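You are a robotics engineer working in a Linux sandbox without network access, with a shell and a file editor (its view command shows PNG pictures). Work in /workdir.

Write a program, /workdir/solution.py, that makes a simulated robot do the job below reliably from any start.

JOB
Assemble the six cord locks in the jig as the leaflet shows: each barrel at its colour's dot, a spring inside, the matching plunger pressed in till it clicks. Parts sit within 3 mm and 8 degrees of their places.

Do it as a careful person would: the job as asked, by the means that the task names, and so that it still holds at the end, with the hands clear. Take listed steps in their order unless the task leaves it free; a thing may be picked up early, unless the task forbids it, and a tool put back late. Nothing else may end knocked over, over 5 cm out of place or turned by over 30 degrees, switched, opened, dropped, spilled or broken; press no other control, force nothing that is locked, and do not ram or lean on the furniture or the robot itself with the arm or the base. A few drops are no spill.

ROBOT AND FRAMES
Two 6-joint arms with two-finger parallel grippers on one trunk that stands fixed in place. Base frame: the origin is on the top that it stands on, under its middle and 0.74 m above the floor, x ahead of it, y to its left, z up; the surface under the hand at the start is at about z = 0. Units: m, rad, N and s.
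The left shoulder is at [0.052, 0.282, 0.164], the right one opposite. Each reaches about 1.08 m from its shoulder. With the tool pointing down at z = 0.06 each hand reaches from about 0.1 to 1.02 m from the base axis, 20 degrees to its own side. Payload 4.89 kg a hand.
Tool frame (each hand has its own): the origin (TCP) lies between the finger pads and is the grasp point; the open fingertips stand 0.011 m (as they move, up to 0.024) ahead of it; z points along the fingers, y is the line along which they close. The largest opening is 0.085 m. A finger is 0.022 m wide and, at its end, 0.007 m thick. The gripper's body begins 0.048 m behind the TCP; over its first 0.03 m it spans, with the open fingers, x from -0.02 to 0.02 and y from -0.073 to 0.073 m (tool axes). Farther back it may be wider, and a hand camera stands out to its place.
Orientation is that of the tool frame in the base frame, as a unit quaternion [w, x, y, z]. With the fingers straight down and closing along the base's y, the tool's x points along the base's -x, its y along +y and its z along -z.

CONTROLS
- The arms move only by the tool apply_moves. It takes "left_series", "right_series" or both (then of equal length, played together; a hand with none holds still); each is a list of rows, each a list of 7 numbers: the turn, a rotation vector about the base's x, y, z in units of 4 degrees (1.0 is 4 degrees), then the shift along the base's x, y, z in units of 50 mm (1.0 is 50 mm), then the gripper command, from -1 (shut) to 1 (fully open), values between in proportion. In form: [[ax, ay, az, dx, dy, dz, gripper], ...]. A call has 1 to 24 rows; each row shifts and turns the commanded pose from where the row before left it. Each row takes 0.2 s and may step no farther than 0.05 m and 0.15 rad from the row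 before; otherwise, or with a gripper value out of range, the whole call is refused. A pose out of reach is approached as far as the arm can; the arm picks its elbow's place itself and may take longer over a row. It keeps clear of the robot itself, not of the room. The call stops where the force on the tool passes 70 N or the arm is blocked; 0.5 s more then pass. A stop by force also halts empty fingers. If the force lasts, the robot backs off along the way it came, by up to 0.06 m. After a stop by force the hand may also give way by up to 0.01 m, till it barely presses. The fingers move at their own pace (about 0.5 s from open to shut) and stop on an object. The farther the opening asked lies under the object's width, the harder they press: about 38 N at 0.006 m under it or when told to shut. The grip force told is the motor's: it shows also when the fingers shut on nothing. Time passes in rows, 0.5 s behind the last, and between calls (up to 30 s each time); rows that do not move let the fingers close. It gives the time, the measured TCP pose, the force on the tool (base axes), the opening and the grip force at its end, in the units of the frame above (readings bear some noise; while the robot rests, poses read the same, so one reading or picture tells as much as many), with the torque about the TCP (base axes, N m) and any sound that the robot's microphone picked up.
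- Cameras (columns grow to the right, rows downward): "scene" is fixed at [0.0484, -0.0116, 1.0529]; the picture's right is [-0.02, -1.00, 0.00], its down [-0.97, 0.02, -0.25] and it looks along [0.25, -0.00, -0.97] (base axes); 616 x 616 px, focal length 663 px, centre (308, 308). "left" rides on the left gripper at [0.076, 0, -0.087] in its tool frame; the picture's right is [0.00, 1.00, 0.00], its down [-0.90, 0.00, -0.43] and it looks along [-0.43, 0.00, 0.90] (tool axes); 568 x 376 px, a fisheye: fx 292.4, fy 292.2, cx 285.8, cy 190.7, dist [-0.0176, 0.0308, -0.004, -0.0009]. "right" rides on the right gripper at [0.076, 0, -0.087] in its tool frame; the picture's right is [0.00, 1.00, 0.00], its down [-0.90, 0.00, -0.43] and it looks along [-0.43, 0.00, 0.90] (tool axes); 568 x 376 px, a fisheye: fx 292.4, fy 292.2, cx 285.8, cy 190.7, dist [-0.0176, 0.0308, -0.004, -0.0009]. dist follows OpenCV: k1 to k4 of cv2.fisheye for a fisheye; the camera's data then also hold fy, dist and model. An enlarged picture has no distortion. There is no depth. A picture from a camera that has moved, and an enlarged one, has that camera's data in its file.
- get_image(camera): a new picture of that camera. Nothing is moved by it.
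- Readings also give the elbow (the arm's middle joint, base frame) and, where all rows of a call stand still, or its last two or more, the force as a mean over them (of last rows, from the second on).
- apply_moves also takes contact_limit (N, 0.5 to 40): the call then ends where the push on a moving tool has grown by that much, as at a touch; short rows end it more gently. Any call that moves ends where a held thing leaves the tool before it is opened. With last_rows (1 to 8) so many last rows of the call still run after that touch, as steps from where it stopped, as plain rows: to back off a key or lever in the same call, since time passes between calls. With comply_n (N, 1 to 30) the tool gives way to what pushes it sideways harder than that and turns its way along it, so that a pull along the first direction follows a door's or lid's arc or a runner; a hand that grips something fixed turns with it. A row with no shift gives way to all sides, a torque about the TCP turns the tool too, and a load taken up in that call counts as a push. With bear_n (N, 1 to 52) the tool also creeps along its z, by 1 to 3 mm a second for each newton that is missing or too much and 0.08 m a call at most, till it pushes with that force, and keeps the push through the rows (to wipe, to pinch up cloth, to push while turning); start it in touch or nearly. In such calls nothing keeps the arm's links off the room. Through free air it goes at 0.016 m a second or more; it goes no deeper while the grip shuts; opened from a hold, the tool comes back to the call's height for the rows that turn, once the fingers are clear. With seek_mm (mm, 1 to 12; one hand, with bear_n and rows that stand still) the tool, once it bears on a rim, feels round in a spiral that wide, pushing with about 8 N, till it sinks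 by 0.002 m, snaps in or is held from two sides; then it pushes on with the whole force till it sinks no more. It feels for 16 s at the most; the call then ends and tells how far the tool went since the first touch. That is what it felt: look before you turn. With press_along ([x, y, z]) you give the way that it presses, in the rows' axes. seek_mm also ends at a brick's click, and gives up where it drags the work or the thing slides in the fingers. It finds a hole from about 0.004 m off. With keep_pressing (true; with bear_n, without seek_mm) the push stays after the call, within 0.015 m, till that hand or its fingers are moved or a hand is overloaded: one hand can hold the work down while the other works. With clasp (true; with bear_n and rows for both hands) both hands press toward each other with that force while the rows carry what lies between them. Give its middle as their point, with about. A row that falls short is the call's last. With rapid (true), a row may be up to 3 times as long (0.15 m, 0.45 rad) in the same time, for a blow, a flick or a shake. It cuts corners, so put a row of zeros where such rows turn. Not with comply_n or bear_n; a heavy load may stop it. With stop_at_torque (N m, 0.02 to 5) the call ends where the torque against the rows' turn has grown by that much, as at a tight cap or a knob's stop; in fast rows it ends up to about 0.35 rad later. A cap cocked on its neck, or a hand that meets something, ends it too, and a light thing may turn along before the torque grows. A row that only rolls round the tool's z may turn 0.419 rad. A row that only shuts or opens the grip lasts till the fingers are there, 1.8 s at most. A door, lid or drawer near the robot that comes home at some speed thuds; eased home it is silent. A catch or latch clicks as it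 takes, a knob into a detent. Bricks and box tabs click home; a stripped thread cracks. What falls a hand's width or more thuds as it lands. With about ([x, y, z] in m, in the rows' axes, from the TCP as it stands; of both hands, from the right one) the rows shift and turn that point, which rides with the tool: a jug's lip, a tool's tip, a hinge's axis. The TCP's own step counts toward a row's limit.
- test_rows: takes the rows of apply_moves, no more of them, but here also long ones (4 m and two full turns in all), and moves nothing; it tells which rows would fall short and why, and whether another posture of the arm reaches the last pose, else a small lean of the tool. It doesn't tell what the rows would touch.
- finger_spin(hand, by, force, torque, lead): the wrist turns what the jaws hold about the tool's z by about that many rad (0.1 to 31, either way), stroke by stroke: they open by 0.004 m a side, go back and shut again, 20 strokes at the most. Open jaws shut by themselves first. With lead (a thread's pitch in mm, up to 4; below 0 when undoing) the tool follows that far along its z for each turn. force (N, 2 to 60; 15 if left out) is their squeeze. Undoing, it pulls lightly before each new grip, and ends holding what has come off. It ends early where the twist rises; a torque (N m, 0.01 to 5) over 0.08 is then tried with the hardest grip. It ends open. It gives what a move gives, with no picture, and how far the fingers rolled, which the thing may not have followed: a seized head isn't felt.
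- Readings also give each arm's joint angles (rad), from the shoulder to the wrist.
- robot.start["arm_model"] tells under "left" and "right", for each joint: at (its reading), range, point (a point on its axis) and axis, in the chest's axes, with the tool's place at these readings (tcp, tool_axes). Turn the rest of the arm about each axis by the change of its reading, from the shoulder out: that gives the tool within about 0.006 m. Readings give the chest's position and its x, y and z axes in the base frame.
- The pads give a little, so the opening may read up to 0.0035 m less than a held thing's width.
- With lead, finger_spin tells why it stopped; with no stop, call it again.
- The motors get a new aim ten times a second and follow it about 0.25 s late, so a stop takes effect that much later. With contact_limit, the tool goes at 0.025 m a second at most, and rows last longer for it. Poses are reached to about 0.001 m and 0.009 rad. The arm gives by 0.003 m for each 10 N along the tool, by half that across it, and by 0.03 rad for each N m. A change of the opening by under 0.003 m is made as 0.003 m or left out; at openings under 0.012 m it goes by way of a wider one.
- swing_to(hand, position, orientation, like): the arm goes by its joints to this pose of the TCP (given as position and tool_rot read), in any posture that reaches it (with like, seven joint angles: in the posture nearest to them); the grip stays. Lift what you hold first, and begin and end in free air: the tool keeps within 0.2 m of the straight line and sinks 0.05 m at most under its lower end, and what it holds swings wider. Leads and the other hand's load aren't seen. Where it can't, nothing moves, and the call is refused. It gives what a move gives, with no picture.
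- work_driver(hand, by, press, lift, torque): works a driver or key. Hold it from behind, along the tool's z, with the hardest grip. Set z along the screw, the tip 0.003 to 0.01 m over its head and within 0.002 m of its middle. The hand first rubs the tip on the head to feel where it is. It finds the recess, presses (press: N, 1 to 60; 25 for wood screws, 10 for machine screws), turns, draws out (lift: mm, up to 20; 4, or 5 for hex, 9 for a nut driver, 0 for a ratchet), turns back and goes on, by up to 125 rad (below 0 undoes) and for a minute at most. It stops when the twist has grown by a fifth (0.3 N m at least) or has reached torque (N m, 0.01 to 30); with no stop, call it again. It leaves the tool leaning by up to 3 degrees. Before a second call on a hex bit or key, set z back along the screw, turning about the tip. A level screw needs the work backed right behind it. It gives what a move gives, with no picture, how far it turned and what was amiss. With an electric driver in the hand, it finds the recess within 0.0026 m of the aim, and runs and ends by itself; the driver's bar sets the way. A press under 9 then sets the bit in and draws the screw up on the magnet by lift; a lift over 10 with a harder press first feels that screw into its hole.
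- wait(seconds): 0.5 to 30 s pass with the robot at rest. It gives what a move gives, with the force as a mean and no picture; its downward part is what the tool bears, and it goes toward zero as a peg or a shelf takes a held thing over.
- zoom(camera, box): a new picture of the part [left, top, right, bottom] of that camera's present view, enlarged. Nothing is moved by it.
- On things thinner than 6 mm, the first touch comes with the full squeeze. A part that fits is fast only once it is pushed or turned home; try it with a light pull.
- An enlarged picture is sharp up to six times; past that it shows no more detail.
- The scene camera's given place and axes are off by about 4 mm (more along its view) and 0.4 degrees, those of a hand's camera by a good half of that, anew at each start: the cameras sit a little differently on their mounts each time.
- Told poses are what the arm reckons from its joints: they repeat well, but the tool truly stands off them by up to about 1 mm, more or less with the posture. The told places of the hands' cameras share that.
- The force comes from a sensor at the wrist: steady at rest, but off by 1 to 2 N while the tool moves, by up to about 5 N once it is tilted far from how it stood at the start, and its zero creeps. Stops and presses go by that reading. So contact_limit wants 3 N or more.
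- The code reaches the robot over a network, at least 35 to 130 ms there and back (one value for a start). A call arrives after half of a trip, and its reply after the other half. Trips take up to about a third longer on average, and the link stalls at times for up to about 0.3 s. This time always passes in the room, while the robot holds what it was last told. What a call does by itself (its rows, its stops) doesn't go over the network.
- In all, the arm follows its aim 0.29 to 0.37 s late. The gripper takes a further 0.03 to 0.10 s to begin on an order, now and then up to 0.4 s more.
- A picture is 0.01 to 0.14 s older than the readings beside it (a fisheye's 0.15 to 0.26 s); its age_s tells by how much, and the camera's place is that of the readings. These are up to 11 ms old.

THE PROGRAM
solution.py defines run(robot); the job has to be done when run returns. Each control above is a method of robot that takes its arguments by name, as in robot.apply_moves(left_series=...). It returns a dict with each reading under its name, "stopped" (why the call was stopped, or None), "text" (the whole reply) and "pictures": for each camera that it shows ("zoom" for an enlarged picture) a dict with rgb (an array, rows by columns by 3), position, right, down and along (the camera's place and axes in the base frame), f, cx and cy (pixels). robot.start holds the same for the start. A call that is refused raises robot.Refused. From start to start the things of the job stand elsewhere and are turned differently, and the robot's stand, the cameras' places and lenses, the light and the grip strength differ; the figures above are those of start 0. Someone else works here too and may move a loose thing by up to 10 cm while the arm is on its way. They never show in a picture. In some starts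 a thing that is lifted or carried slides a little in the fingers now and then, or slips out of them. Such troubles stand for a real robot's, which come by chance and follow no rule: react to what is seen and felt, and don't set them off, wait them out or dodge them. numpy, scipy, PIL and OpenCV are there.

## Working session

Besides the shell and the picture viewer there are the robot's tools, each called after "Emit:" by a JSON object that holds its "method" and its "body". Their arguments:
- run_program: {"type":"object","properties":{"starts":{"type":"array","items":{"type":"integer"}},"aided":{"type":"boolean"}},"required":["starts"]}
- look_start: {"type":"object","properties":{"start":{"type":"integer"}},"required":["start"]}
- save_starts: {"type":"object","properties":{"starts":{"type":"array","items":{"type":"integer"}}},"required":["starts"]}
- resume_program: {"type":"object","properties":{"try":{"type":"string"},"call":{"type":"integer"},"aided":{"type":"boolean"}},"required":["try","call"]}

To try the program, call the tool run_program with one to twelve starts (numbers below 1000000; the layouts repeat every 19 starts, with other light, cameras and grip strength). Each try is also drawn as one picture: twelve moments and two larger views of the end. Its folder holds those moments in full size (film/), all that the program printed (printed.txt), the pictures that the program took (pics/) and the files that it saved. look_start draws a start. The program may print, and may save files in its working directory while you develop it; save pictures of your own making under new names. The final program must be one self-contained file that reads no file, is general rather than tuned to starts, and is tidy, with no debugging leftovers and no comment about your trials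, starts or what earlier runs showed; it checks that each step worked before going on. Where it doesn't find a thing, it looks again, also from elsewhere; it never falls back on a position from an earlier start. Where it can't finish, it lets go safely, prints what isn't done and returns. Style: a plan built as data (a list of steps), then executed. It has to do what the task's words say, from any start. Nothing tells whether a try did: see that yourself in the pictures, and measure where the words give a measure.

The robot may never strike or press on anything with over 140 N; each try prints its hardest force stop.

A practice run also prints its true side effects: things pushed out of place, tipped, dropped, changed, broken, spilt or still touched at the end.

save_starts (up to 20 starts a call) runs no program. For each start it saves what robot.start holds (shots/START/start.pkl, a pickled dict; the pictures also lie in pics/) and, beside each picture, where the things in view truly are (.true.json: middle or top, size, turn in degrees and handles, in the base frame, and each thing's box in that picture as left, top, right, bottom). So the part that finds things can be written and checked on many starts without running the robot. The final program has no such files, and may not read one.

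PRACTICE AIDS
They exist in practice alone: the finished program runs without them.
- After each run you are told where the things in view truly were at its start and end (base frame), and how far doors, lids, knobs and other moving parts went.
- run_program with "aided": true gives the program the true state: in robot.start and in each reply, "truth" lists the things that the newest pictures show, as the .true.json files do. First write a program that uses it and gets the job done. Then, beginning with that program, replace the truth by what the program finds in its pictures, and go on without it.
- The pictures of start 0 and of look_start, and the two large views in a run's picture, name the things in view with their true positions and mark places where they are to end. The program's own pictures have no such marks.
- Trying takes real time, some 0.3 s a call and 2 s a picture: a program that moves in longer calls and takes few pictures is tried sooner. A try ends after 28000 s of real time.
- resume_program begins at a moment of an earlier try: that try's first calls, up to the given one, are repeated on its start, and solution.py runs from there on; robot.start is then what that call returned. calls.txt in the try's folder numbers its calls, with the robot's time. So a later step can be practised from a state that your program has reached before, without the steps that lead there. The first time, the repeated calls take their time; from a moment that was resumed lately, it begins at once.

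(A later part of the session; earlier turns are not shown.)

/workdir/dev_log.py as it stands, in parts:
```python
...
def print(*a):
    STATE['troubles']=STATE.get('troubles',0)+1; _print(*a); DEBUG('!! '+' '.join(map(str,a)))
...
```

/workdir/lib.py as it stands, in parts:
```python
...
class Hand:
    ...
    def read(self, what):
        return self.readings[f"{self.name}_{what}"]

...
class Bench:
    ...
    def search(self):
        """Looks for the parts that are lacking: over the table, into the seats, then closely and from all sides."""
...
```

```bash
cd /workdir; ls runs | tail -40; ls runs/057*; cat t35.py; cat off.py; cat build.sh final.sh dev_log.py
```

```text
048_start216
048_start217
048_start218
048_start221
048_start223
048_start226
048_start227
048_start228
049_start219
049_start220
049_start222
049_start225
049_start229
049_start230
049_start233
049_start237
049_start242
049_start245
049_start247
050_start243
051_start243
052_start228
052_start243
053_start249
053_start250
053_start251
053_start253
053_start255
053_start258
053_start259
053_start261
053_start262
053_start264
053_start265
053_start266
054_start261
055_start261
056_start261
057_start247
057_start261
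runs/057_start247:
calls.txt
film
film.png
log.txt
pics
printed.txt
solution.py
views.pkl

runs/057_start261:
calls.txt
film
film.png
log.txt
pics
printed.txt
solution.py
views.pkl
exec(open('off.py').read())
E=entries('057_start261'); ims=[]
for k in (94,112,133):
    e=E[k]; v=mk(e); tb=unpack(e['table']); seat=tb.seats[5]
    im=v.rgb.copy()
    B=Part(BARREL,'red',seat.frame(tb.jig,BARREL))
    drawn(v,B.solids(),im)
    drawn(v,replace(B,pose=shifted(B.pose,[-2.8*MM,0,0])).solids(),im,(0,255,255))
    ims.append(im)
show(ims,3,size=500)
import os; os.environ['OMP_NUM_THREADS']='1'; os.environ['OPENBLAS_NUM_THREADS']='1'
import glob,pickle,json,time,sys
exec(compile(''.join(open(f).read() for f in sorted(glob.glob('/workdir/src/[a-z]_*.py'))),'lib.py','exec'))
open('/workdir/lib.py','w').write(''.join(open(f).read() for f in sorted(glob.glob('/workdir/src/[a-z]_*.py'))))
np.set_printoptions(precision=3,suppress=True,linewidth=160)
SURVEYS={int(d.split('start')[1])%19:d for d in sorted(glob.glob('/workdir/runs/008_*')+glob.glob('/workdir/runs/009_*')+glob.glob('/workdir/runs/010_*'))}
def load(d,mounts=None):
    out=[]
    for e in pickle.load(open(d+'/views.pkl','rb')):
        p=dict(e['picture']); p['rgb']=cv2.imdecode(p['rgb'],cv2.IMREAD_COLOR).astype(np.float32)
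        v=View(p,e['tool'],mounts[e['hand']] if mounts else e['mount'],e['gap'],e.get('focus')); v.hand=e['hand']; v.t=e['t']; v.tag=e.get('tag'); v.body=body_solids({v.hand:v.tool,OTHER[v.hand]:park_pose(OTHER[v.hand])}); out.append(v)
    return out
def remount(v,mount):
    w=View(v.picture,v.tool,mount,v.gap,v.focus); w.hand=v.hand; w.t=v.t; w.tag=v.tag; w.body=v.body; return w
def truth(i):
    seen={}
    for c in ['scene','left','right']:
        for t in json.load(open(f'/workdir/shots/{i}/pics/000_{c}.true.json'))['things']:
            seen[(t['name'],tuple(t['centre']))]=t
    return list(seen.values())
def show(ims,cols=4,size=None,out='/workdir/v/a.png'):
    ims=[np.dstack([i]*3) if i.ndim==2 else i for i in ims]
    ims=[np.clip(i,0,255).astype(np.uint8) for i in ims]
    if size: ims=[cv2.resize(i,None,fx=size/i.shape[1],fy=size/i.shape[1],interpolation=cv2.INTER_AREA if size<i.shape[1] else cv2.INTER_CUBIC) for i in ims]
    H=max(i.shape[0] for i in ims); W=max(i.shape[1] for i in ims)
    G=np.zeros(((len(ims)+cols-1)//cols*H,cols*W,3),np.uint8)
    for k,i in enumerate(ims): G[k//cols*H:k//cols*H+i.shape[0],k%cols*W:k%cols*W+i.shape[1]]=i
    cv2.imwrite(out,G[...,::-1])
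def drawn(v,solids,im=None,col=(0,255,0)):
    im=v.rgb.copy() if im is None else im
    for s in solids:
        h=cv2.convexHull(np.clip(v.project(s),-2e4,2e4).astype(np.float32)); cv2.polylines(im,[np.round(h*8).astype(np.int32)],True,col,1,cv2.LINE_AA,3)
    return im
def label(im,s,at=(4,14),col=(255,0,255)):
    cv2.putText(im,str(s),(int(at[0]),int(at[1])),0,0.45,col,1,cv2.LINE_AA); return im
def load_cal(d):
    V=load(d); M={}
    for v in V:
        if v.warp is None and v.picture['f']<520 and v.gap>0.08: M[v.hand]=measure_mount(v)[0]
    return [remount(v,M[v.hand]) for v in V]
def old_views(tag,run='runs/006_start15'):
    out=[]
    for e in pickle.load(open(run+'/log.pkl','rb')):
        if e['tag']==tag:
            p=e['pic']; h=e['cam']
            told=Rotation.from_matrix(np.c_[p["right"],p["down"],p["along"]]).as_matrix()
            off={'right':(-4.2,-2.0,4.4),'left':(0.8,1.8,1.3)}[h]; rot={'right':(0.0045,-0.001,0.0017),'left':(0,0,0)}[h]
            m=pose(CAMERA_MOUNT[:3,3]+np.array(off)*MM,CAMERA_MOUNT[:3,:3]@turn(rot))
            out.append(View(p,pose(e['read'][h+'_position'],told@CAMERA_MOUNT[:3,:3].T),m,e['read'][h+'_finger_gap']))
    return out
def ortho(v,T,z,ext,res=0.25*MM):
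    xs=np.arange(ext[0],ext[1],res); ys=np.arange(ext[2],ext[3],res)
    P=carry(T,np.stack([*np.meshgrid(xs,ys,indexing='ij'),np.full((len(xs),len(ys)),z)],-1))
    return v.sample(v.rgb,v.project(P))
def surveyed(i):
    A=load_cal(SURVEYS[i]); V=[v for v in A if v.warp is None and v.picture['f']>700]
    tb=Table(); tb.find_leaflet([v for v in A if v.warp is not None]); tb.jig=tb.find_jig(V); tb.find_racks(V); tb.find_tray(V)
    for v in V: tb.notice(v)
    return tb,A,V
def merged_truth(i):
    out=[]
    for t in truth(i):
        if not any(np.linalg.norm(np.subtract(t['centre'],o['centre']))<0.003 for o in out): out.append(t)
    return out
KINDS={k.name:k for k in (BARREL,SPRING,PLUNGER)}
def stored(i):
    d=pickle.load(open('/workdir/tables.pkl','rb'))[i]; tb=Table(); tb.jig=d['jig']; tb.tray=d['tray']
    tb.racks={KINDS[n]:Box(*v) for n,v in d['racks'].items()}; tb.leaflet=Box(*d['leaflet'])
    tb.seats=[Seat(k,c) for k,c in enumerate(['yellow','yellow','blue','blue','red','red'])]
    tb.parts=[Part(KINDS[k],c,T,f,s,q) for k,c,T,f,s,q in d['parts']]
    return tb
def plan_view(tb,res=1.6*MM):
    im=np.full((int(0.75/res),int(1.2/res),3),235,np.uint8)
    px=lambda p:np.round(np.c_[(0.6-p[:,1])/res,(0.68-p[:,0])/res]).astype(np.int32)
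    def poly(p,c): cv2.fillConvexPoly(im,cv2.convexHull(px(p)),c)
    for b in [tb.leaflet]: poly(b.corners(),(255,255,255))
    for b in tb.racks.values(): poly(b.corners(),(200,160,110))
    for b in tb.tray_boxes()[:1]+tb.jig_boxes()[:2]: poly(b.corners(),(160,160,170))
    for b in tb.rings(): poly(b.corners(),(60,60,60))
    for n in SIDE: cv2.circle(im,tuple(px(arm_base(n)[None])[0]),int(0.075/res),(120,170,220),-1)
    cv2.circle(im,tuple(px(np.zeros((1,3)))[0]),int(0.05/res),(70,70,70),-1)
    for p in tb.parts:
        for s in p.solids(): poly(s,{'red':(220,0,0),'blue':(0,0,220),'yellow':(220,190,0),'steel':(0,150,0)}[p.colour])
    return im
KINDS=(BARREL,SPRING,PLUNGER); KN={k.name:k for k in KINDS}
def DEBUG(s): print(s)
def unpack(d):
    tb=Table(); tb.jig=d['jig']; tb.tray=d['tray']
    tb.racks={KN[n]:Box(*v) for n,v in d['racks'].items()}; tb.leaflet=Box(*d['leaflet']) if d['leaflet'] else None
    tb.seats=[Seat(k,c,tuple(KN[n] for n in h)) for k,(c,h) in enumerate(d.get('seats') or [(c,[]) for c in ['yellow','yellow','blue','blue','red','red']])] 
    tb.parts=[Part(KN[k],c,T,f,s,q) for k,c,T,f,s,q in d['parts']]
    return tb
def stored(i): return unpack(pickle.load(open('/workdir/tables.pkl','rb'))[i])
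def loadrun(d):
    d=d if d.startswith('/') or d.startswith('runs') else sorted(glob.glob(f'/workdir/runs/*_start{d}'))[-1]
    V=load(d)
    for v,e in zip(V,pickle.load(open(d+'/views.pkl','rb'))): v.table=unpack(e['table']); v.truth=e['truth']; v.load=e['load']
    return V

def mk(e,gains=1):
    p=dict(e['picture']); p['rgb']=(cv2.imdecode(p['rgb'],cv2.IMREAD_COLOR)*gains).astype(np.float32); v=View(p,e['tool'],e['mount'],e['gap'],e['focus']); v.hand=e['hand']
    v.body=body_solids({e['hand']:v.tool,OTHER[e['hand']]:park_pose(OTHER[e['hand']])}); return v
def entries(run): return pickle.load(open(f'/workdir/runs/{run}/views.pkl','rb'))
_vinit=View.__init__
def _vnew(self,picture,*a,**k): _vinit(self,picture,*a,**k); self.picture=picture
View.__init__=_vnew
#!/bin/bash
# build.sh [extra files...]: solution.py = modules + extras
cat src/[a-z]_*.py "$@" > solution.py
cat src/[a-z]_*.py > lib.py
#!/bin/bash
# final.sh: solution.py = modules without the development log lines
cat src/[a-z]_*.py | grep -v 'DEBUG(' > solution.py


import pickle,sys,time,traceback
np.set_printoptions(precision=1,suppress=True,linewidth=200)
MAXCALLS=1300; MAXTROUBLES=14; VIEWS=[]; LOG=[]; STATE={}
def DEBUG(s):
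    b=STATE.get('bench'); LOG.append(f"[{b.hand.readings['t']:.0f} v{len(VIEWS)-1} c{STATE.get('calls',0)}] {s}")
def DESC(T):
    y,t=split_yaw(T[:3,:3]); return f"{wrap(y)/DEG:.0f}/{t[1]/DEG:.0f}"
_print=print
def print(*a):
    STATE['troubles']=STATE.get('troubles',0)+1; _print(*a); DEBUG('!! '+' '.join(map(str,a)))
_init=Bench.__init__
class _Robot:
    def __init__(s,r): s.r=r; s.start=r.start; s.Refused=r.Refused
    def __getattr__(s,n):
        def f(**k):
            STATE['calls']=STATE.get('calls',0)+1
            if STATE['calls']>MAXCALLS or STATE.get('troubles',0)>MAXTROUBLES: raise RuntimeError('dev guard')
            r=getattr(s.r,n)(**k); STATE['text']=r.get('text') if n=='apply_moves' else STATE.get('text'); STATE['truth']=r.get('truth') if r.get('pictures') else STATE.get('truth')
            if r.get('heard') or (r.get('stopped') and 'as much as was asked' not in r['stopped']): DEBUG(f">> {n} heard={r.get('heard')} stopped={(r.get('stopped') or '').split(';')[0][-90:]}")
            return r
        return f
def _new(self,robot): _init(self,_Robot(robot)); STATE['bench']=self
Bench.__init__=_new
def pack(tb):
    return dict(jig=tb.jig,tray=tb.tray,racks={k.name:(b.frame,b.half) for k,b in tb.racks.items()},leaflet=(tb.leaflet.frame,tb.leaflet.half) if tb.leaflet else None,
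      parts=[(p.kind.name,p.colour,p.pose,p.floor,p.sure,p.quality) for p in tb.parts],seats=[(s.colour,[k.name for k in s.holds]) for s in tb.seats])
_look=Hand.look
def _logged(self,points=None):
    v=_look(self,points); b=STATE['bench']; f=sys._getframe(1); names=[]
    while f: names.append(f.f_code.co_name); f=f.f_back
    tag=[n for n in names if n not in('look','look_at','tile')][0]
    g=b.grasp
    VIEWS.append(dict(hand=self.name,picture={k:(x if k!='rgb' else cv2.imencode('.png',np.clip(x+.5,0,255).astype(np.uint8))[1]) for k,x in v.picture.items()},tool=v.tool,mount=v.mount,gap=v.gap,focus=v.focus,tag=tag,t=self.readings['t'],table=pack(b.table),truth=STATE.get('truth'),
       load=(b.load.kind.name,b.load.colour,g.held,g.goal) if b.load else None))
    T=STATE.get('truth') or []
    if T and b.load:
        P=v.tool@g.held; t=min(T,key=lambda t:np.linalg.norm(t['centre']-P[:3,3]))
        DEBUG(f"TRUE held {t['name']} {(t['centre']-P[:3,3])*1000} tilt {t.get('tilt')} yaw {t.get('yaw')}")
    elif T and tag in('look_into',):
        DEBUG('TRUE '+'; '.join(f"{t['name']} {np.round(np.array(t['centre'])*1000).astype(int)} y{t.get('yaw')} t{t.get('tilt')}" for t in T if apart(t['centre'],v.focus)<0.012))
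    return v
Hand.look=_logged
_run=run
def run(robot):
    t0=time.time()
    try: _run(robot)
    except Exception: LOG.append(traceback.format_exc()); _print(traceback.format_exc()[-900:])
    LOG.append(f'real {time.time()-t0:.0f} cpu {time.process_time():.0f}')
    pickle.dump(VIEWS,open('views.pkl','wb')); open('log.txt','w').write('\n'.join(LOG)+'\n')
_vinit=View.__init__
def _vnew(self,picture,*a,**k): _vinit(self,picture,*a,**k); self.picture=picture
View.__init__=_vnew
```

```bash
cd /workdir; cat src/i_plan.py
```

```text
# ---------------------------------------------------------------- planning routes and grasps

HOVER, DRAG, DOUBT = 0.035, 0.025, 0.002
LEVELS = (0.085, 0.11, 0.15, 0.22, 0.32, 0.45)
LEANS = np.array([0, 10, 20, 30, 35, 40, 45, 50, 55, 60]) * DEG
PAD_SPOTS = np.array(list(product([0, 2.5, -2.5, 5, -5, 7, -7, 8.5, -8.5], [0], [-2.5, -3.2, -4, -5.5, -7.5]))) * MM
PAD_FACE = Box(pose((0, 0, -PAD_LENGTH / 2)), np.array([PAD_HALF, 1, PAD_LENGTH / 2]), PAD_CORNER)


def crowding(room, least, ample):
    """The cost of having only this much room: none if it is ample, endless under the least."""
    return np.inf if room < least else 3 * (max(0.0, ample - room) / (ample - least)) ** 2


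def hand_cost(name, busy, place):
    """The busy hand is preferred, but not for the far side of the table."""
    return 0.3 * (name != busy) + 2.5 * max(0, -SIDE[name] * place[1])


class Room:
    """The free space of one arm while the other is parked."""

    def __init__(self, table, name, but=None):
        self.name = name
        home = arm_posture(name, park_pose(name))[0]
        self.barred = [joints for joints in table.barred[name] if np.linalg.norm(joints - home) > 0.4]
        boxes = table.obstacles(but)
        self.things = Crowd(boxes)
        self.widened = Crowd([replace(box, half=box.half + DOUBT * (1 - box.frame[2, :3] ** 2)) for box in boxes])
        parked = park_pose(OTHER[name])
        self.other = arm_posture(OTHER[name], parked)[1] + [(parked[:3, 3] + 0.06 * Z, parked[:3, 3] + 0.1 * Z, 0.11)]
        self.fixed = Crowd(MAST + table.bounds())

    def for_fingers(self, T, gap, load=None):
        """The gap between the things on the table and the hand with its load."""
        balls = hand_balls(round(gap, 3))
        return self.things.clearance(carry_balls(T, balls if load is None else np.vstack([balls, load])), 0.01)

    def for_arm(self, T, gap):
        """The room that the arm has to spare, toward the robot, its surroundings and its joints' ends."""
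        posture = arm_posture(self.name, T)
        if posture is None or joint_margin(posture[0]) < 0.02:
            return -1.0
        joints, links = posture
        hand, arm = carry_balls(T, hand_balls(round(gap, 3))), link_balls(links[3:])
        return min(0.1 * joint_margin(joints),
                   *(0.05 * (np.linalg.norm(joints - barred) - 0.3) for barred in self.barred),
                   link_gap(hand, links[:3] + self.other) - 0.04,
                   link_gap(hand, links[3:5]) - 0.02,
                   link_gap(link_balls(links[6:]), links[:3]) - 0.042,
                   link_gap(arm, self.other) - 0.02,
                   self.fixed.clearance(np.vstack([hand, arm])) - 0.003,
                   self.fixed.clearance(link_balls(links[3:4]), 0.06) - 0.03,
                   self.things.clearance(arm, 0.05) - 0.02)

    def arm_cost(self, T, gap):
        """The cost of coming down to this pose."""
        cost = crowding(self.for_arm(T, gap), 0.002, 0.02)
        if cost == np.inf or self.for_arm(shifted(T, HOVER * Z), gap) < 0.002:
            return np.inf
        return cost + 0.05 * arm_posture(self.name, T)[0][5] ** 2

    def blindness(self, T, point):
        """The cost of what stands between the camera at this pose and the point."""
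        ray = carry(T, CAMERA_MOUNT[:3, 3]) - point
        sight = balls_along(point + 0.018 * unit(ray), point + 0.8 * ray, 0, 0.008)
        free = min(self.things.clearance(sight), self.fixed.clearance(sight) - 0.005,
                   link_gap(sight, self.other + arm_posture(self.name, T)[1][:5]))
        return 3 * np.clip(1 - free / 0.004, 0, 1)

    def route(self, start, end, gap, load=None):
        """Poses from start to end that keep clear of everything, low and direct if that can be; or None."""
        tightest, legs = np.clip(self.for_arm(start, gap), -0.02, 0), {}

        def passable(way, margin):
            if any(self.for_arm(T, gap) < tightest * (np.linalg.norm((T - start)[:3, 3]) < 0.15) for T in way[1:]):
                return False
            rolls = [posture[0][5] for posture in (arm_posture(self.name, T) for T in way) if posture]
            between = (T for a, b in zip(way, way[1:]) for T in line(a, b, stride=STRIDE if margin < 0.005 else 0.014))
            return np.all(abs(np.diff(rolls)) < 1) and all(self.for_fingers(T, gap, load) > margin for T in between)

        def leg(a, b, margin):
            key = a.tobytes(), b.tobytes()
            if key not in legs:
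                ways = sorted((line(a, b, laps) for laps in (0, 1, -1)), key=len)
                legs[key] = next((way + [b] for way in ways if passable([a] + way, margin)), None)
            return legs[key]

        def raised(T, level, backward=False):
            way = T[:3, 2] if backward else Z
            return shifted(T, max(0, level - T[2, 3]) * way / way[2])

        ys = (start[1, 3] + end[1, 3]) / 2, 0.6 * start[1, 3], 0.6 * end[1, 3], 0
        detours = [[], [start[:2, 3]], [end[:2, 3]], *([place] for place in product((0.26, 0.18, 0.34), ys))]
        for detour, level, *backward in product(detours, LEVELS, (False, True), (False, True)):
            stops = [start, raised(start, level, backward[0]),
                     *(pose((*place, level), T[:3, :3]) for place in detour for T in (start, end)),
                     raised(end, level, backward[1]), end]
            poses = []
            for k, (a, b) in enumerate(zip(stops, stops[1:])):
                more = [] if np.allclose(a, b) else leg(a, b, 0.002 if k in (0, len(stops) - 2) else 0.008)
                if more is None:
                    break
                poses += more
            else:
                return poses


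def vantage(table, hands, busy, point, slants, distances, yaw=None, aspect=lambda toward: 0):
    """A hand's name and a pose from which it sees the point.  The aspect is the cost of looking from a direction."""
    rooms = {name: Room(table, name) for name in SIDE}
    yaw = split_yaw(hands[busy].aim[:3, :3])[0] if yaw is None else yaw
    options = []
    for name, (i, slant), (j, distance), k in product(SIDE, enumerate(slants), enumerate(distances), range(-3, 5)):
        T = viewpoint(point, yaw + k * np.pi / 4, slant, distance)
        cost = 0.15 * i + 0.7 * j + 0.2 * abs(k) + hand_cost(name, busy, point)
        options.append((cost + aspect(unit(carry(T, CAMERA_MOUNT[:3, 3]) - point)), name, T))
    best = (np.inf, None, None)
    for cost, name, T in sorted(options, key=lambda option: option[0]):
        if cost >= best[0]:
            break
        room, gap = rooms[name], hands[name].gap
        cost += crowding(room.for_arm(T, gap), 0.002, 0.015)
        if cost < best[0] and room.for_fingers(T, gap) >= 0.01:
            best = min(best, (cost + room.blindness(T, point), name, T), key=lambda option: option[0])
    if best[1] is None:
        raise Trouble("no hand can get a look at it")
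    return best[1:]


@dataclass
class Grasp:
    """A way to take a part, and the pose in which to let it go again."""
    cost: float = np.inf
    hand: str = None
    tool: np.ndarray = None
    held: np.ndarray = None
    width: float = 0.0
    opening: float = 0.0
    goal: np.ndarray = None
    direct: bool = True


def lean_cost(axes, most_roll=0.25):
    """Leaning costs; a tool that lies too flat or on its side will not do."""
    lean = np.arccos(np.clip(-axes[2, 2], -1, 1))
    return (lean / (45 * DEG)) ** 2 if lean < 62 * DEG and abs(axes[2, 1]) < most_roll else np.inf


def stances(part):
    """The tool orientations from which the jaws can close on a part: cost, its pose once gripped, tool axes, width."""
    axis = part.pose[:3, 2]
    standing = abs(axis[2]) > 0.9
    count = 24 if standing and part.kind is SPRING else 4
    first = heading(part.pose[:3, 0] if standing else axis)
    for k, lean in product(range(count), np.r_[LEANS, -LEANS[1:]]):
        axes, own = tool_axes(first + 2 * np.pi * k / count, lean), part.pose
        endwise = abs(axes[:, 1] @ axis) > 0.7
        if endwise:
            axes = turn(cross(axes[:, 1], axis) * np.sign(axes[:, 1] @ axis)) @ axes
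        else:
            # The pads roll the part till it lies square between them.  A spring has no top or side of its own.
            up = -axis if part.kind is SPRING and axis @ axes[:, 2] > 0 else axis
            across = unit(cross(axes[:, 1], up))
            square = np.c_[across, cross(up, across), up]
            quarters = 0 if part.kind is SPRING else round(heading(own[:3, 0] @ square) / (np.pi / 2))
            own = pose(part.place, square @ turn(Z * quarters * np.pi / 2))
        width = np.ptp(np.vstack(part.kind.solids) @ own[:3, :3].T @ axes[:, 1])
        # An oval that is gripped by its narrow sides may twist, and a standing one need not be.
        yield lean_cost(axes, 0.6) + 10 * width + (endwise or standing and width > 0.017), own, axes, width


def pad_holds(kind, own, axes, width):
    """The tool poses that put the part's handle between the pads, with their costs, the firmest first."""
    handle = carry(own, np.outer(np.linspace(*kind.handle, 12), Z))
    middle = handle.mean(0)
    middle -= axes[:, 1] * ((middle - own[:3, 3]) @ axes[:, 1])
    on_pad = ((handle - middle) @ axes + PAD_SPOTS[:, None]).reshape(-1, 3)
    covered = np.clip(-PAD_FACE.distance(on_pad) / (3.5 * MM), 0, 1).reshape(len(PAD_SPOTS), -1).mean(1)
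    costs = 4 * (1 - covered) ** 2 + 0.5 * (PAD_SPOTS[:, 0] / (8 * MM)) ** 2 - 20 * PAD_SPOTS[:, 2]
    return [(costs[k], pose(middle - axes @ (PAD_SPOTS[k] + tip(width) * Z), axes))
            for k in np.argsort(costs) if covered[k] > 0.35]


def free_spots(table, near, but=None):
    """Places on the bare table with room all round, the handiest first."""
    grid = np.array(list(product(np.arange(0.13, 0.5, 0.02), np.arange(-0.36, 0.37, 0.02), [0.012])))
    room = Crowd(table.obstacles(but)[1:] + MAST).distances(grid).min(0)
    hubs = np.min([np.linalg.norm(grid - arm_base(name), axis=1) for name in SIDE], 0)
    cost = 0.5 * np.linalg.norm(grid - near, axis=1) - 6 * np.minimum(room, 0.05) - np.minimum(hubs, 0.3)
    spots = []
    for k in np.argsort(cost):
        if room[k] > 0.03 and all(apart(grid[k], spot) > 0.07 for spot in spots):
            spots.append(grid[k] * [1, 1, 0])
    return spots


class Planner:
    """Finds the grasp that suits both where a part is and where it has to go."""

    def __init__(self, table, part, busy, failed):
        self.table, self.part, self.busy, self.failed = table, part, busy, failed
        self.rooms = {name: Room(table, name, part) for name in SIDE}
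        self.fingers = self.rooms[busy].for_fingers

    def failures(self, axes, part):
        """How often a grasp like this has gone wrong."""
        return sum(apart(T[:3, 3], part.place) < 0.04 and np.linalg.norm(rotvec(axes @ T[:3, :3].T)) < 25 * DEG
                   for T in self.failed)

    def grasp(self, part, goals, drops):
        """The cheapest grasp that brings the part to one of the goals (cost, pose), or at most a drop above it."""
        options = []
        for cost, own, axes, width in stances(part):
            failures, ends = self.failures(axes, part), []
            cost += 2 * failures if failures < 3 else np.inf
            for extra, goal in goals:
                end_axes = goal[:3, :3] @ own[:3, :3].T @ axes
                if lean_cost(end_axes) < np.inf:
                    ends.append((extra + lean_cost(end_axes) + 0.03 * (1 - axes[:, 1] @ end_axes[:, 1]), goal))
            if ends:
                options.append((cost + min(end[0] for end in ends), cost, own, axes, width, ends))
        best = Grasp()
        for bound, cost, own, axes, width, ends in sorted(options, key=lambda option: option[0]):
            if bound + 0.9 >= best.cost:
                break
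            holds = pad_holds(part.kind, own, axes, width)
            firmest, arms = holds[0][1], []
            for name, room in self.rooms.items():
                at_part = room.arm_cost(firmest, width) + hand_cost(name, self.busy, part.place)
                if at_part + bound < best.cost:
                    at_part += room.blindness(shifted(firmest, HOVER * Z), part.place) / 2
                    for extra, goal in ends:
                        at_goal = room.arm_cost(shifted(goal, drops[0] * Z) @ inverse(own) @ firmest, width)
                        arms.append((at_part + extra + at_goal, name, goal))
            arm_cost, name, goal = min(arms, key=lambda arm: arm[0], default=(np.inf, None, None))
            for hold_cost, tool in holds:
                total = cost + arm_cost + hold_cost
                if total + 0.25 >= best.cost:
                    break
                taking, opening = self.taking(tool, width)
                if total + taking < best.cost:
                    held = inverse(tool) @ own
                    leaving, end = self.leaving(goal, drops, held, width)
                    total += taking + leaving
                    if total < best.cost and all(self.rooms[name].arm_cost(T, width) < np.inf
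                                                 for T in (tool, end @ inverse(held))):
                        best = Grasp(total, name, tool, held, width, opening, end)
        return best

    def taking(self, tool, width):
        """The cost of the tightness round the fingers at this pose, and the opening to come down with."""
        options, widened = [(np.inf, 0.0)], self.rooms[self.busy].widened
        for extra, spare in ((0, 12 * MM), (0.3, 8 * MM), (1, 5 * MM)):
            gaps = (width, width + spare)
            if min(options)[0] > extra and all(self.fingers(tool, gap) > 0.7 * MM for gap in gaps):
                hands = [carry_balls(shifted(tool, 2 * MM * Z), hand_balls(round(gap, 3))) for gap in gaps]
                beside = min(widened.clearance(balls, 0.01) for balls in hands)
                options.append((extra + crowding(beside, -1.5 * MM, 3 * MM), width + spare))
        return min(options)

    def leaving(self, goal, drops, held, width):
        """The cost of the tightness round the fingers at the goal, and the part's pose in which to let it go."""
        options = []
        for drop in drops:
            room = self.fingers(shifted(goal, drop * Z) @ inverse(held), width)
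            options.append((crowding(room, 0.7 * MM, 2 * MM) / 3 + 200 * (drop - drops[0]), drop))
        cost, drop = min(options)
        return cost, shifted(goal, drop * Z)

    def to_seat(self, part, seat):
        home = seat.frame(self.table.jig, part.kind)
        quarters = range(4) if part.kind is SPRING else (0, 2)
        goals = [(0.8 * (k % 2), home @ pose(axes=turn(Z * k * np.pi / 2))) for k in quarters]
        return self.grasp(part, goals, part.kind.drops)

    def to_table(self, seat):
        """The grasp that lays the part down where, and so that, it is better to take."""
        kind, now = self.part.kind, self.part.pose[:3, :3]
        attitudes = [(0, now)] + [(1.5, axes) for axes in kind.rests[:2] if abs(axes[2, 2] - now[2, 2]) > 0.5]
        if now[2, 2] < -0.9:
            # A part that stands on its head is tipped so far that it settles on its side.
            attitudes = [(0, tipped(120, roll)) for roll in (0, 90)]
        fallback = Grasp()
        if self.grasp(self.part, [(0, shifted(self.part.pose, HOVER * Z))], (0,)).cost == np.inf:
            return fallback
        for spot in free_spots(self.table, self.part.place, self.part)[:8]:
            goals = []
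            for (extra, axes), yaw in product(attitudes, np.arange(8) * np.pi / 4):
                axes = turn(Z * (yaw - heading(axes[:, 0] if abs(axes[2, 2]) > 0.9 else axes[:, 2]))) @ axes
                laid = replace(self.part, pose=pose(spot + Z * kind.height(axes), axes), floor=0.0)
                goals.append((extra + min(self.to_seat(laid, seat).cost, 20), laid.pose))
            best = replace(self.grasp(self.part, goals, (0,)), direct=False)
            fallback = min(fallback, best, key=lambda grasp: grasp.cost)
            if best.cost < 8:
                break
        return fallback

    def plan(self, seat):
        direct = self.to_seat(self.part, seat)
        if direct.cost < 4:
            return direct
        staged = self.to_table(seat)
        return direct if direct.cost < staged.cost + 1 else staged

    def way_out(self):
        """A rough pinch, from any side, that draws the part into the open."""
        part, best = self.part, Grasp()
        crowd = Crowd(self.table.obstacles(part)[1:] + MAST)
        shares = np.array([[0.25], [0.5], [0.75], [1]])
        steps = sorted(turn(np.outer(np.arange(12), Z) * np.pi / 6) @ X * DRAG,
                       key=lambda step: np.exp(-crowd.distances(part.place + shares * step) / (8 * MM)).sum())
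        for lean, yaw in product(np.array([0, 20, -20, 40, -40]) * DEG, np.arange(24) * np.pi / 12):
            axes = tool_axes(yaw, lean)
            across = np.vstack(part.kind.solids) @ part.pose[:3, :3].T @ axes[:, 1]
            middle, width = part.place + axes[:, 1] * (across.max() + across.min()) / 2, np.ptp(across)
            for x, depth in product((0, 4, -4, 7, -7, 9.5, -9.5), (3, 1, -1.5)):
                tool = pose(middle - axes @ [x * MM, 0, tip(width) - depth * MM], axes)
                cost = lean_cost(axes) + (x / 7) ** 2 + (3 - depth) ** 2 / 5 + 2 * self.failures(axes, part)
                taking, opening = self.taking(tool, width) if cost < best.cost else (np.inf, 0)
                for (rank, step), name in product(enumerate(steps[:4]), SIDE) if cost + taking < best.cost else ():
                    total = cost + taking + 0.3 * rank + hand_cost(name, self.busy, middle)
                    way = [shifted(tool, share * step + MM * Z) for share in shares]
                    if total < best.cost and all(self.fingers(T, opening) > 0.7 * MM for T in way):
                        room, held = self.rooms[name], inverse(tool) @ part.pose
                        total += room.arm_cost(tool, opening) + room.arm_cost(way[-1], opening) / 2
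                        if total < best.cost:
                            best = Grasp(total, name, tool, held, width, opening, way[-1] @ held)
        return best
```

```bash
cd /workdir; cat > t36.py <<'E'
import glob,re,numpy as np
rows=[]
for f in sorted(glob.glob('runs/0[345]*/log.txt')):
    last=None; L=open(f).read().split('\n')
    for i,l in enumerate(L):
        m=re.search(r'(\w+ )?(barrel|plunger|spring) for (\d) at .* (left|right) c[\d.]+ (-?\d+)/(-?\d+)>(-?\d+)/(-?\d+)',l)
        if m: last=m
        m=re.search(r'\] seat \[([^\]]*)\]$',l)
        if m and last:
            s=np.array(m.group(1).split(),float)
            nxt=[x for x in L[i:i+8] if 'lower short' in x]
            short=float(re.search(r'lower short (-?[\d.]+)',nxt[0]).group(1)) if nxt else np.nan
            rows.append((f.split('/')[1],last.group(2),int(last.group(3)),last.group(4),int(last.group(7)),int(last.group(8)),s[0],s[1],short,l.split()[1]))
print(len(rows))
for kind in ('barrel','spring','plunger'):
    for lo,hi in ((-90,-44),(-44,-34),(-34,-15),(-15,15),(15,34),(34,90)):
        R=[r for r in rows if r[1]==kind and lo<=r[5]<hi]
        if not R: continue
        yaw=np.radians([r[4] for r in R]); s=np.array([r[6:8] for r in R]); al=s[:,0]*np.cos(yaw)+s[:,1]*np.sin(yaw); ac=-s[:,0]*np.sin(yaw)+s[:,1]*np.cos(yaw)
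        sh=np.array([r[8] for r in R])
        print(kind,lo,hi,len(R),'along %.2f+-%.2f max %.1f across %.2f+-%.2f max %.1f'%(al.mean(),al.std(),abs(al).max(),ac.mean(),ac.std(),abs(ac).max()),'stalled',(sh>2.5).sum())
print([r for r in rows if np.hypot(r[6],r[7])>1.8])
E
python3 t36.py
```

```text
92
barrel -44 -34 1 along 1.00+-0.00 max 1.0 across -0.20+-0.00 max 0.2 stalled 1
barrel -34 -15 3 along -0.20+-0.29 max 0.6 across -0.63+-0.33 max 1.1 stalled 1
barrel -15 15 25 along 0.69+-0.44 max 1.2 across -0.16+-0.69 max 1.6 stalled 8
barrel 15 34 1 along 0.10+-0.00 max 0.1 across -0.10+-0.00 max 0.1 stalled 0
spring -15 15 27 along 0.47+-0.49 max 1.3 across 0.13+-0.72 max 2.1 stalled 0
spring 15 34 3 along 0.10+-0.28 max 0.5 across 0.37+-0.73 max 1.4 stalled 0
plunger -90 -44 4 along 0.55+-1.11 max 1.8 across -0.35+-0.23 max 0.7 stalled 4
plunger -44 -34 17 along -0.12+-1.28 max 2.9 across -0.29+-0.43 max 0.9 stalled 9
plunger -15 15 9 along 0.11+-0.50 max 1.0 across 0.50+-0.73 max 1.8 stalled 0
plunger 34 90 2 along 0.45+-0.15 max 0.6 across -0.65+-0.35 max 1.0 stalled 1
[('051_start243', 'plunger', 1, 'left', 0, -50, np.float64(1.8), np.float64(-0.1), 5.8, 'v78'), ('057_start247', 'spring', 1, 'right', 90, 0, np.float64(-2.1), np.float64(0.1), -0.1, 'v44'), ('057_start247', 'spring', 2, 'right', 90, 0, np.float64(-1.9), np.float64(0.3), 0.2, 'v47'), ('057_start247', 'plunger', 0, 'right', 0, -40, np.float64(-1.9), np.float64(0.3), 5.1, 'v64'), ('057_start247', 'plunger', 1, 'right', 0, -40, np.float64(-1.9), np.float64(0.4), 5.1, 'v70'), ('057_start247', 'plunger', 2, 'right', 90, 0, np.float64(-1.8), np.float64(0.1), 0.4, 'v74'), ('057_start261', 'plunger', 5, 'right', -180, -40, np.float64(-2.9), np.float64(-0.1), 8.0, 'v94'), ('057_start261', 'plunger', 5, 'right',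 -180, -40, np.float64(-2.6), np.float64(0.0), 8.3, 'v112')]
```

```bash
cd /workdir; grep -n 'gains\|jig' runs/057_start261/log.txt | head; awk '/v9[0-9] |v1[0-3][0-9] /' runs/057_start261/log.txt | cut -c1-190 | head -120; ls runs/0[234]*/log.txt | wc -l
```

```text
1:[10 v1 c7] gains [ 99.4 100.2 100.4] mount [ 0.8 -0.4 -0.7] 0.90
2:[12 v4 c11] gains [ 99.9  99.9 100.1] mount [ 0.8  0.7 -1.3] 0.90
3:[52 v16 c48] jig [0.5 0.6 0. ] [272.3  70.3   0. ] 0.0 1.00
[809 v90 c612] top barrel share 0.80 off 0.6 -0.2
[809 v90 c612] content 4 red holds 2 dark 1.01 ring 0.00 rim 131
[809 v90 c612] top plunger share 1.00 off 0.5 -0.0
[816 v90 c616] >> apply_moves heard=snap stopped=
[818 v90 c616] press 4 force 20 [-0.8, 1.0, 19.3] z 52.5 True
[832 v92 c625] inspect red plunger -> red plunger [ 108.2 -125.6    6.9] axis [7.9 6.  1.7] x [-6.2  7.8  1. ] q 0.96
[832 v92 c625] red plunger for 5 at [ 108.2 -125.6    6.9] right c2.4 37/40>-180/-40 
[837 v93 c629] refit [-0.4  0.5 -0. ] 0 q 0.98
[844 v93 c634] grip gap 19.8 of 19.9 F 18.0 off [0.1 0.  0.7]
[851 v94 c638] held [ 0.  -0.  -0.5] [-0.9 -0.1 -1. ] share 0.87
[851 v94 c638] seat [-2.9 -0.1  0. ]
[854 v94 c641] lower short 8.0 of 0 at [-0.1  0.   8. ]
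[856 v94 c642] twist 6 short 4.9
[860 v94 c645] twist -6 short 1.5
[862 v94 c647] twisted to [ 1.2 -1.9  2.4]
[878 v95 c655] top barrel share 0.35 off 2.2 -3.7
[878 v95 c655] content 5 red holds 2 dark 0.59 ring 0.21 rim 90
[883 v96 c658] top barrel share 0.46 off 1.1 4.3
[883 v96 c658] content 5 red holds 2 dark 0.89 ring 1.15 rim 75
[883 v96 c658] top plunger share 0.24 off 2.5 6.0
[883 v96 c658] !! set the plunger in seat 6: it does not sit in its seat
[883 v96 c658] settle
[894 v97 c667] top barrel share 1.00 off 0.8 -0.2
[894 v97 c667] content 5 red holds 2 dark 0.11 ring 0.22 rim 176
[898 v98 c670] top barrel share 1.00 off 0.8 -0.2
[898 v98 c670] content 5 red holds 2 dark 0.14 ring 0.20 rim 131
[932 v108 c701] survey 10 views 1 parts racks 2 tray True lacking {}
[945 v110 c708] inspect red plunger -> red plunger [436.6 124.2   7.1] axis [-9.8  0.4  1.7] x [-0.2 -9.9  1. ] q 0.95
[945 v110 c708] red plunger for 5 at [436.6 124.2   7.1] right c5.4 178/40>-180/-40 
[960 v111 c714] refit [-1.3  0.1  0. ] 0 q 0.98
[966 v111 c719] grip gap 19.8 of 19.9 F 16.9 off [-0.5  0.  -0.2]
[971 v112 c723] held [ 0.2 -0.1 -0.3] [-1.  -0.1 -1.2] share 0.81
[971 v112 c723] seat [-2.6  0.   0. ]
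[975 v112 c726] lower short 8.3 of 0 at [-0.1  0.1  8.3]
[976 v112 c727] twist 6 short 5.3
[981 v112 c730] twist -6 short 1.9
[986 v112 c733] twist 12 short 2.1
[988 v112 c735] twisted to [0.6 3.1 2.3]
[1004 v113 c743] top barrel share 1.00 off 0.6 0.0
[1004 v113 c743] content 5 red holds 2 dark 0.21 ring 0.29 rim 120
[1008 v114 c746] top barrel share 1.00 off 0.6 -0.0
[1008 v114 c746] content 5 red holds 2 dark 0.11 ring 0.25 rim 156
[1008 v114 c746] !! set the plunger in seat 6: it does not sit in its seat
[1042 v124 c777] survey 10 views 1 parts racks 2 tray True lacking {}
[1055 v126 c784] inspect red plunger -> red plunger [328.1 184.5   9.6] axis [ 9.7 -1.9 -1.2] x [2.  9.8 0.7] q 0.91
[1055 v126 c784] red plunger for 5 at [328.1 184.5   9.6] left c4.8 -11/0>-91/0 STAGE
[1062 v127 c788] refit [-0.3 -0.9 -0. ] 10 q 0.97
[1068 v127 c793] grip gap 19.8 of 19.9 F 17.5 off [ 0.4 -0.   0.3]
[1087 v129 c806] inspect red plunger -> red plunger [371.6 196.2   6.6] axis [-0.4 -9.8  1.7] x [ 9.9 -0.2  1.4] q 0.97
[1095 v131 c812] inspect red plunger -> red plunger [371.7 196.2   6.9] axis [-0.5 -9.8  1.7] x [ 9.9 -0.2  1.4] q 0.96
[1095 v131 c812] red plunger for 5 at [371.7 196.2   6.9] left c2.3 87/-40>0/40 
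[1105 v132 c817] refit [-0.5  0.9 -0. ] 0 q 0.97
[1112 v132 c822] grip gap 19.8 of 19.9 F 17.0 off [0.4 0.  0.1]
[1118 v133 c826] held [-0.5  0.3 -0.2] [ 2.2  0.2 -2.6] share 0.94
[1118 v133 c826] seat [ 0.3 -0.3  0. ]
[1121 v133 c829] lower short 5.5 of 0 at [-0.5 -0.6  5.5]
[1123 v133 c830] twist 6 short 0.3
[1125 v133 c832] twisted to [0.2 1.  0.2]
[1131 v134 c838] top barrel share 0.48 off 0.4 5.9
[1131 v134 c838] content 5 red holds 2 dark 0.99 ring 0.01 rim 141
[1131 v134 c838] top plunger share 1.00 off 0.3 10.6
[1149 v135 c851] top barrel share 0.81 off 0.8 -0.4
[1149 v135 c851] content 5 red holds 3 dark 1.01 ring 0.00 rim 160
[1149 v135 c851] top plunger share 1.00 off 1.0 -0.1
[1157 v135 c856] press 5 force 20 [-1.1, 0.4, 19.6] z 53.1 False
[1157 v135 c857] >> apply_moves heard=snap stopped=
[1159 v135 c857] press 5 force 35 [-2.9, 2.2, 33.2] z 52.0 True
[1165 v136 c862] top barrel share 1.00 off 1.1 -0.4
[1165 v136 c862] content 0 yellow holds 3 dark 1.01 ring 0.00 rim 156
[1165 v136 c862] top plunger share 1.00 off 1.0 -0.5
[1167 v137 c865] top barrel share 0.97 off 0.7 -0.3
[1167 v137 c865] content 1 yellow holds 3 dark 1.00 ring 0.00 rim 173
[1167 v137 c865] top plunger share 1.00 off 0.7 -0.4
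[1170 v138 c868] top barrel share 0.45 off 0.4 -4.8
[1170 v138 c868] content 2 blue holds 3 dark 1.04 ring 0.00 rim 144
[1170 v138 c868] top plunger share 1.00 off 0.4 0.4
[1172 v139 c871] top barrel share 0.95 off 0.2 -2.0
[1172 v139 c871] content 3 blue holds 3 dark 1.01 ring 0.00 rim 145
[1172 v139 c871] top plunger share 1.00 off 0.3 -2.6
64
```

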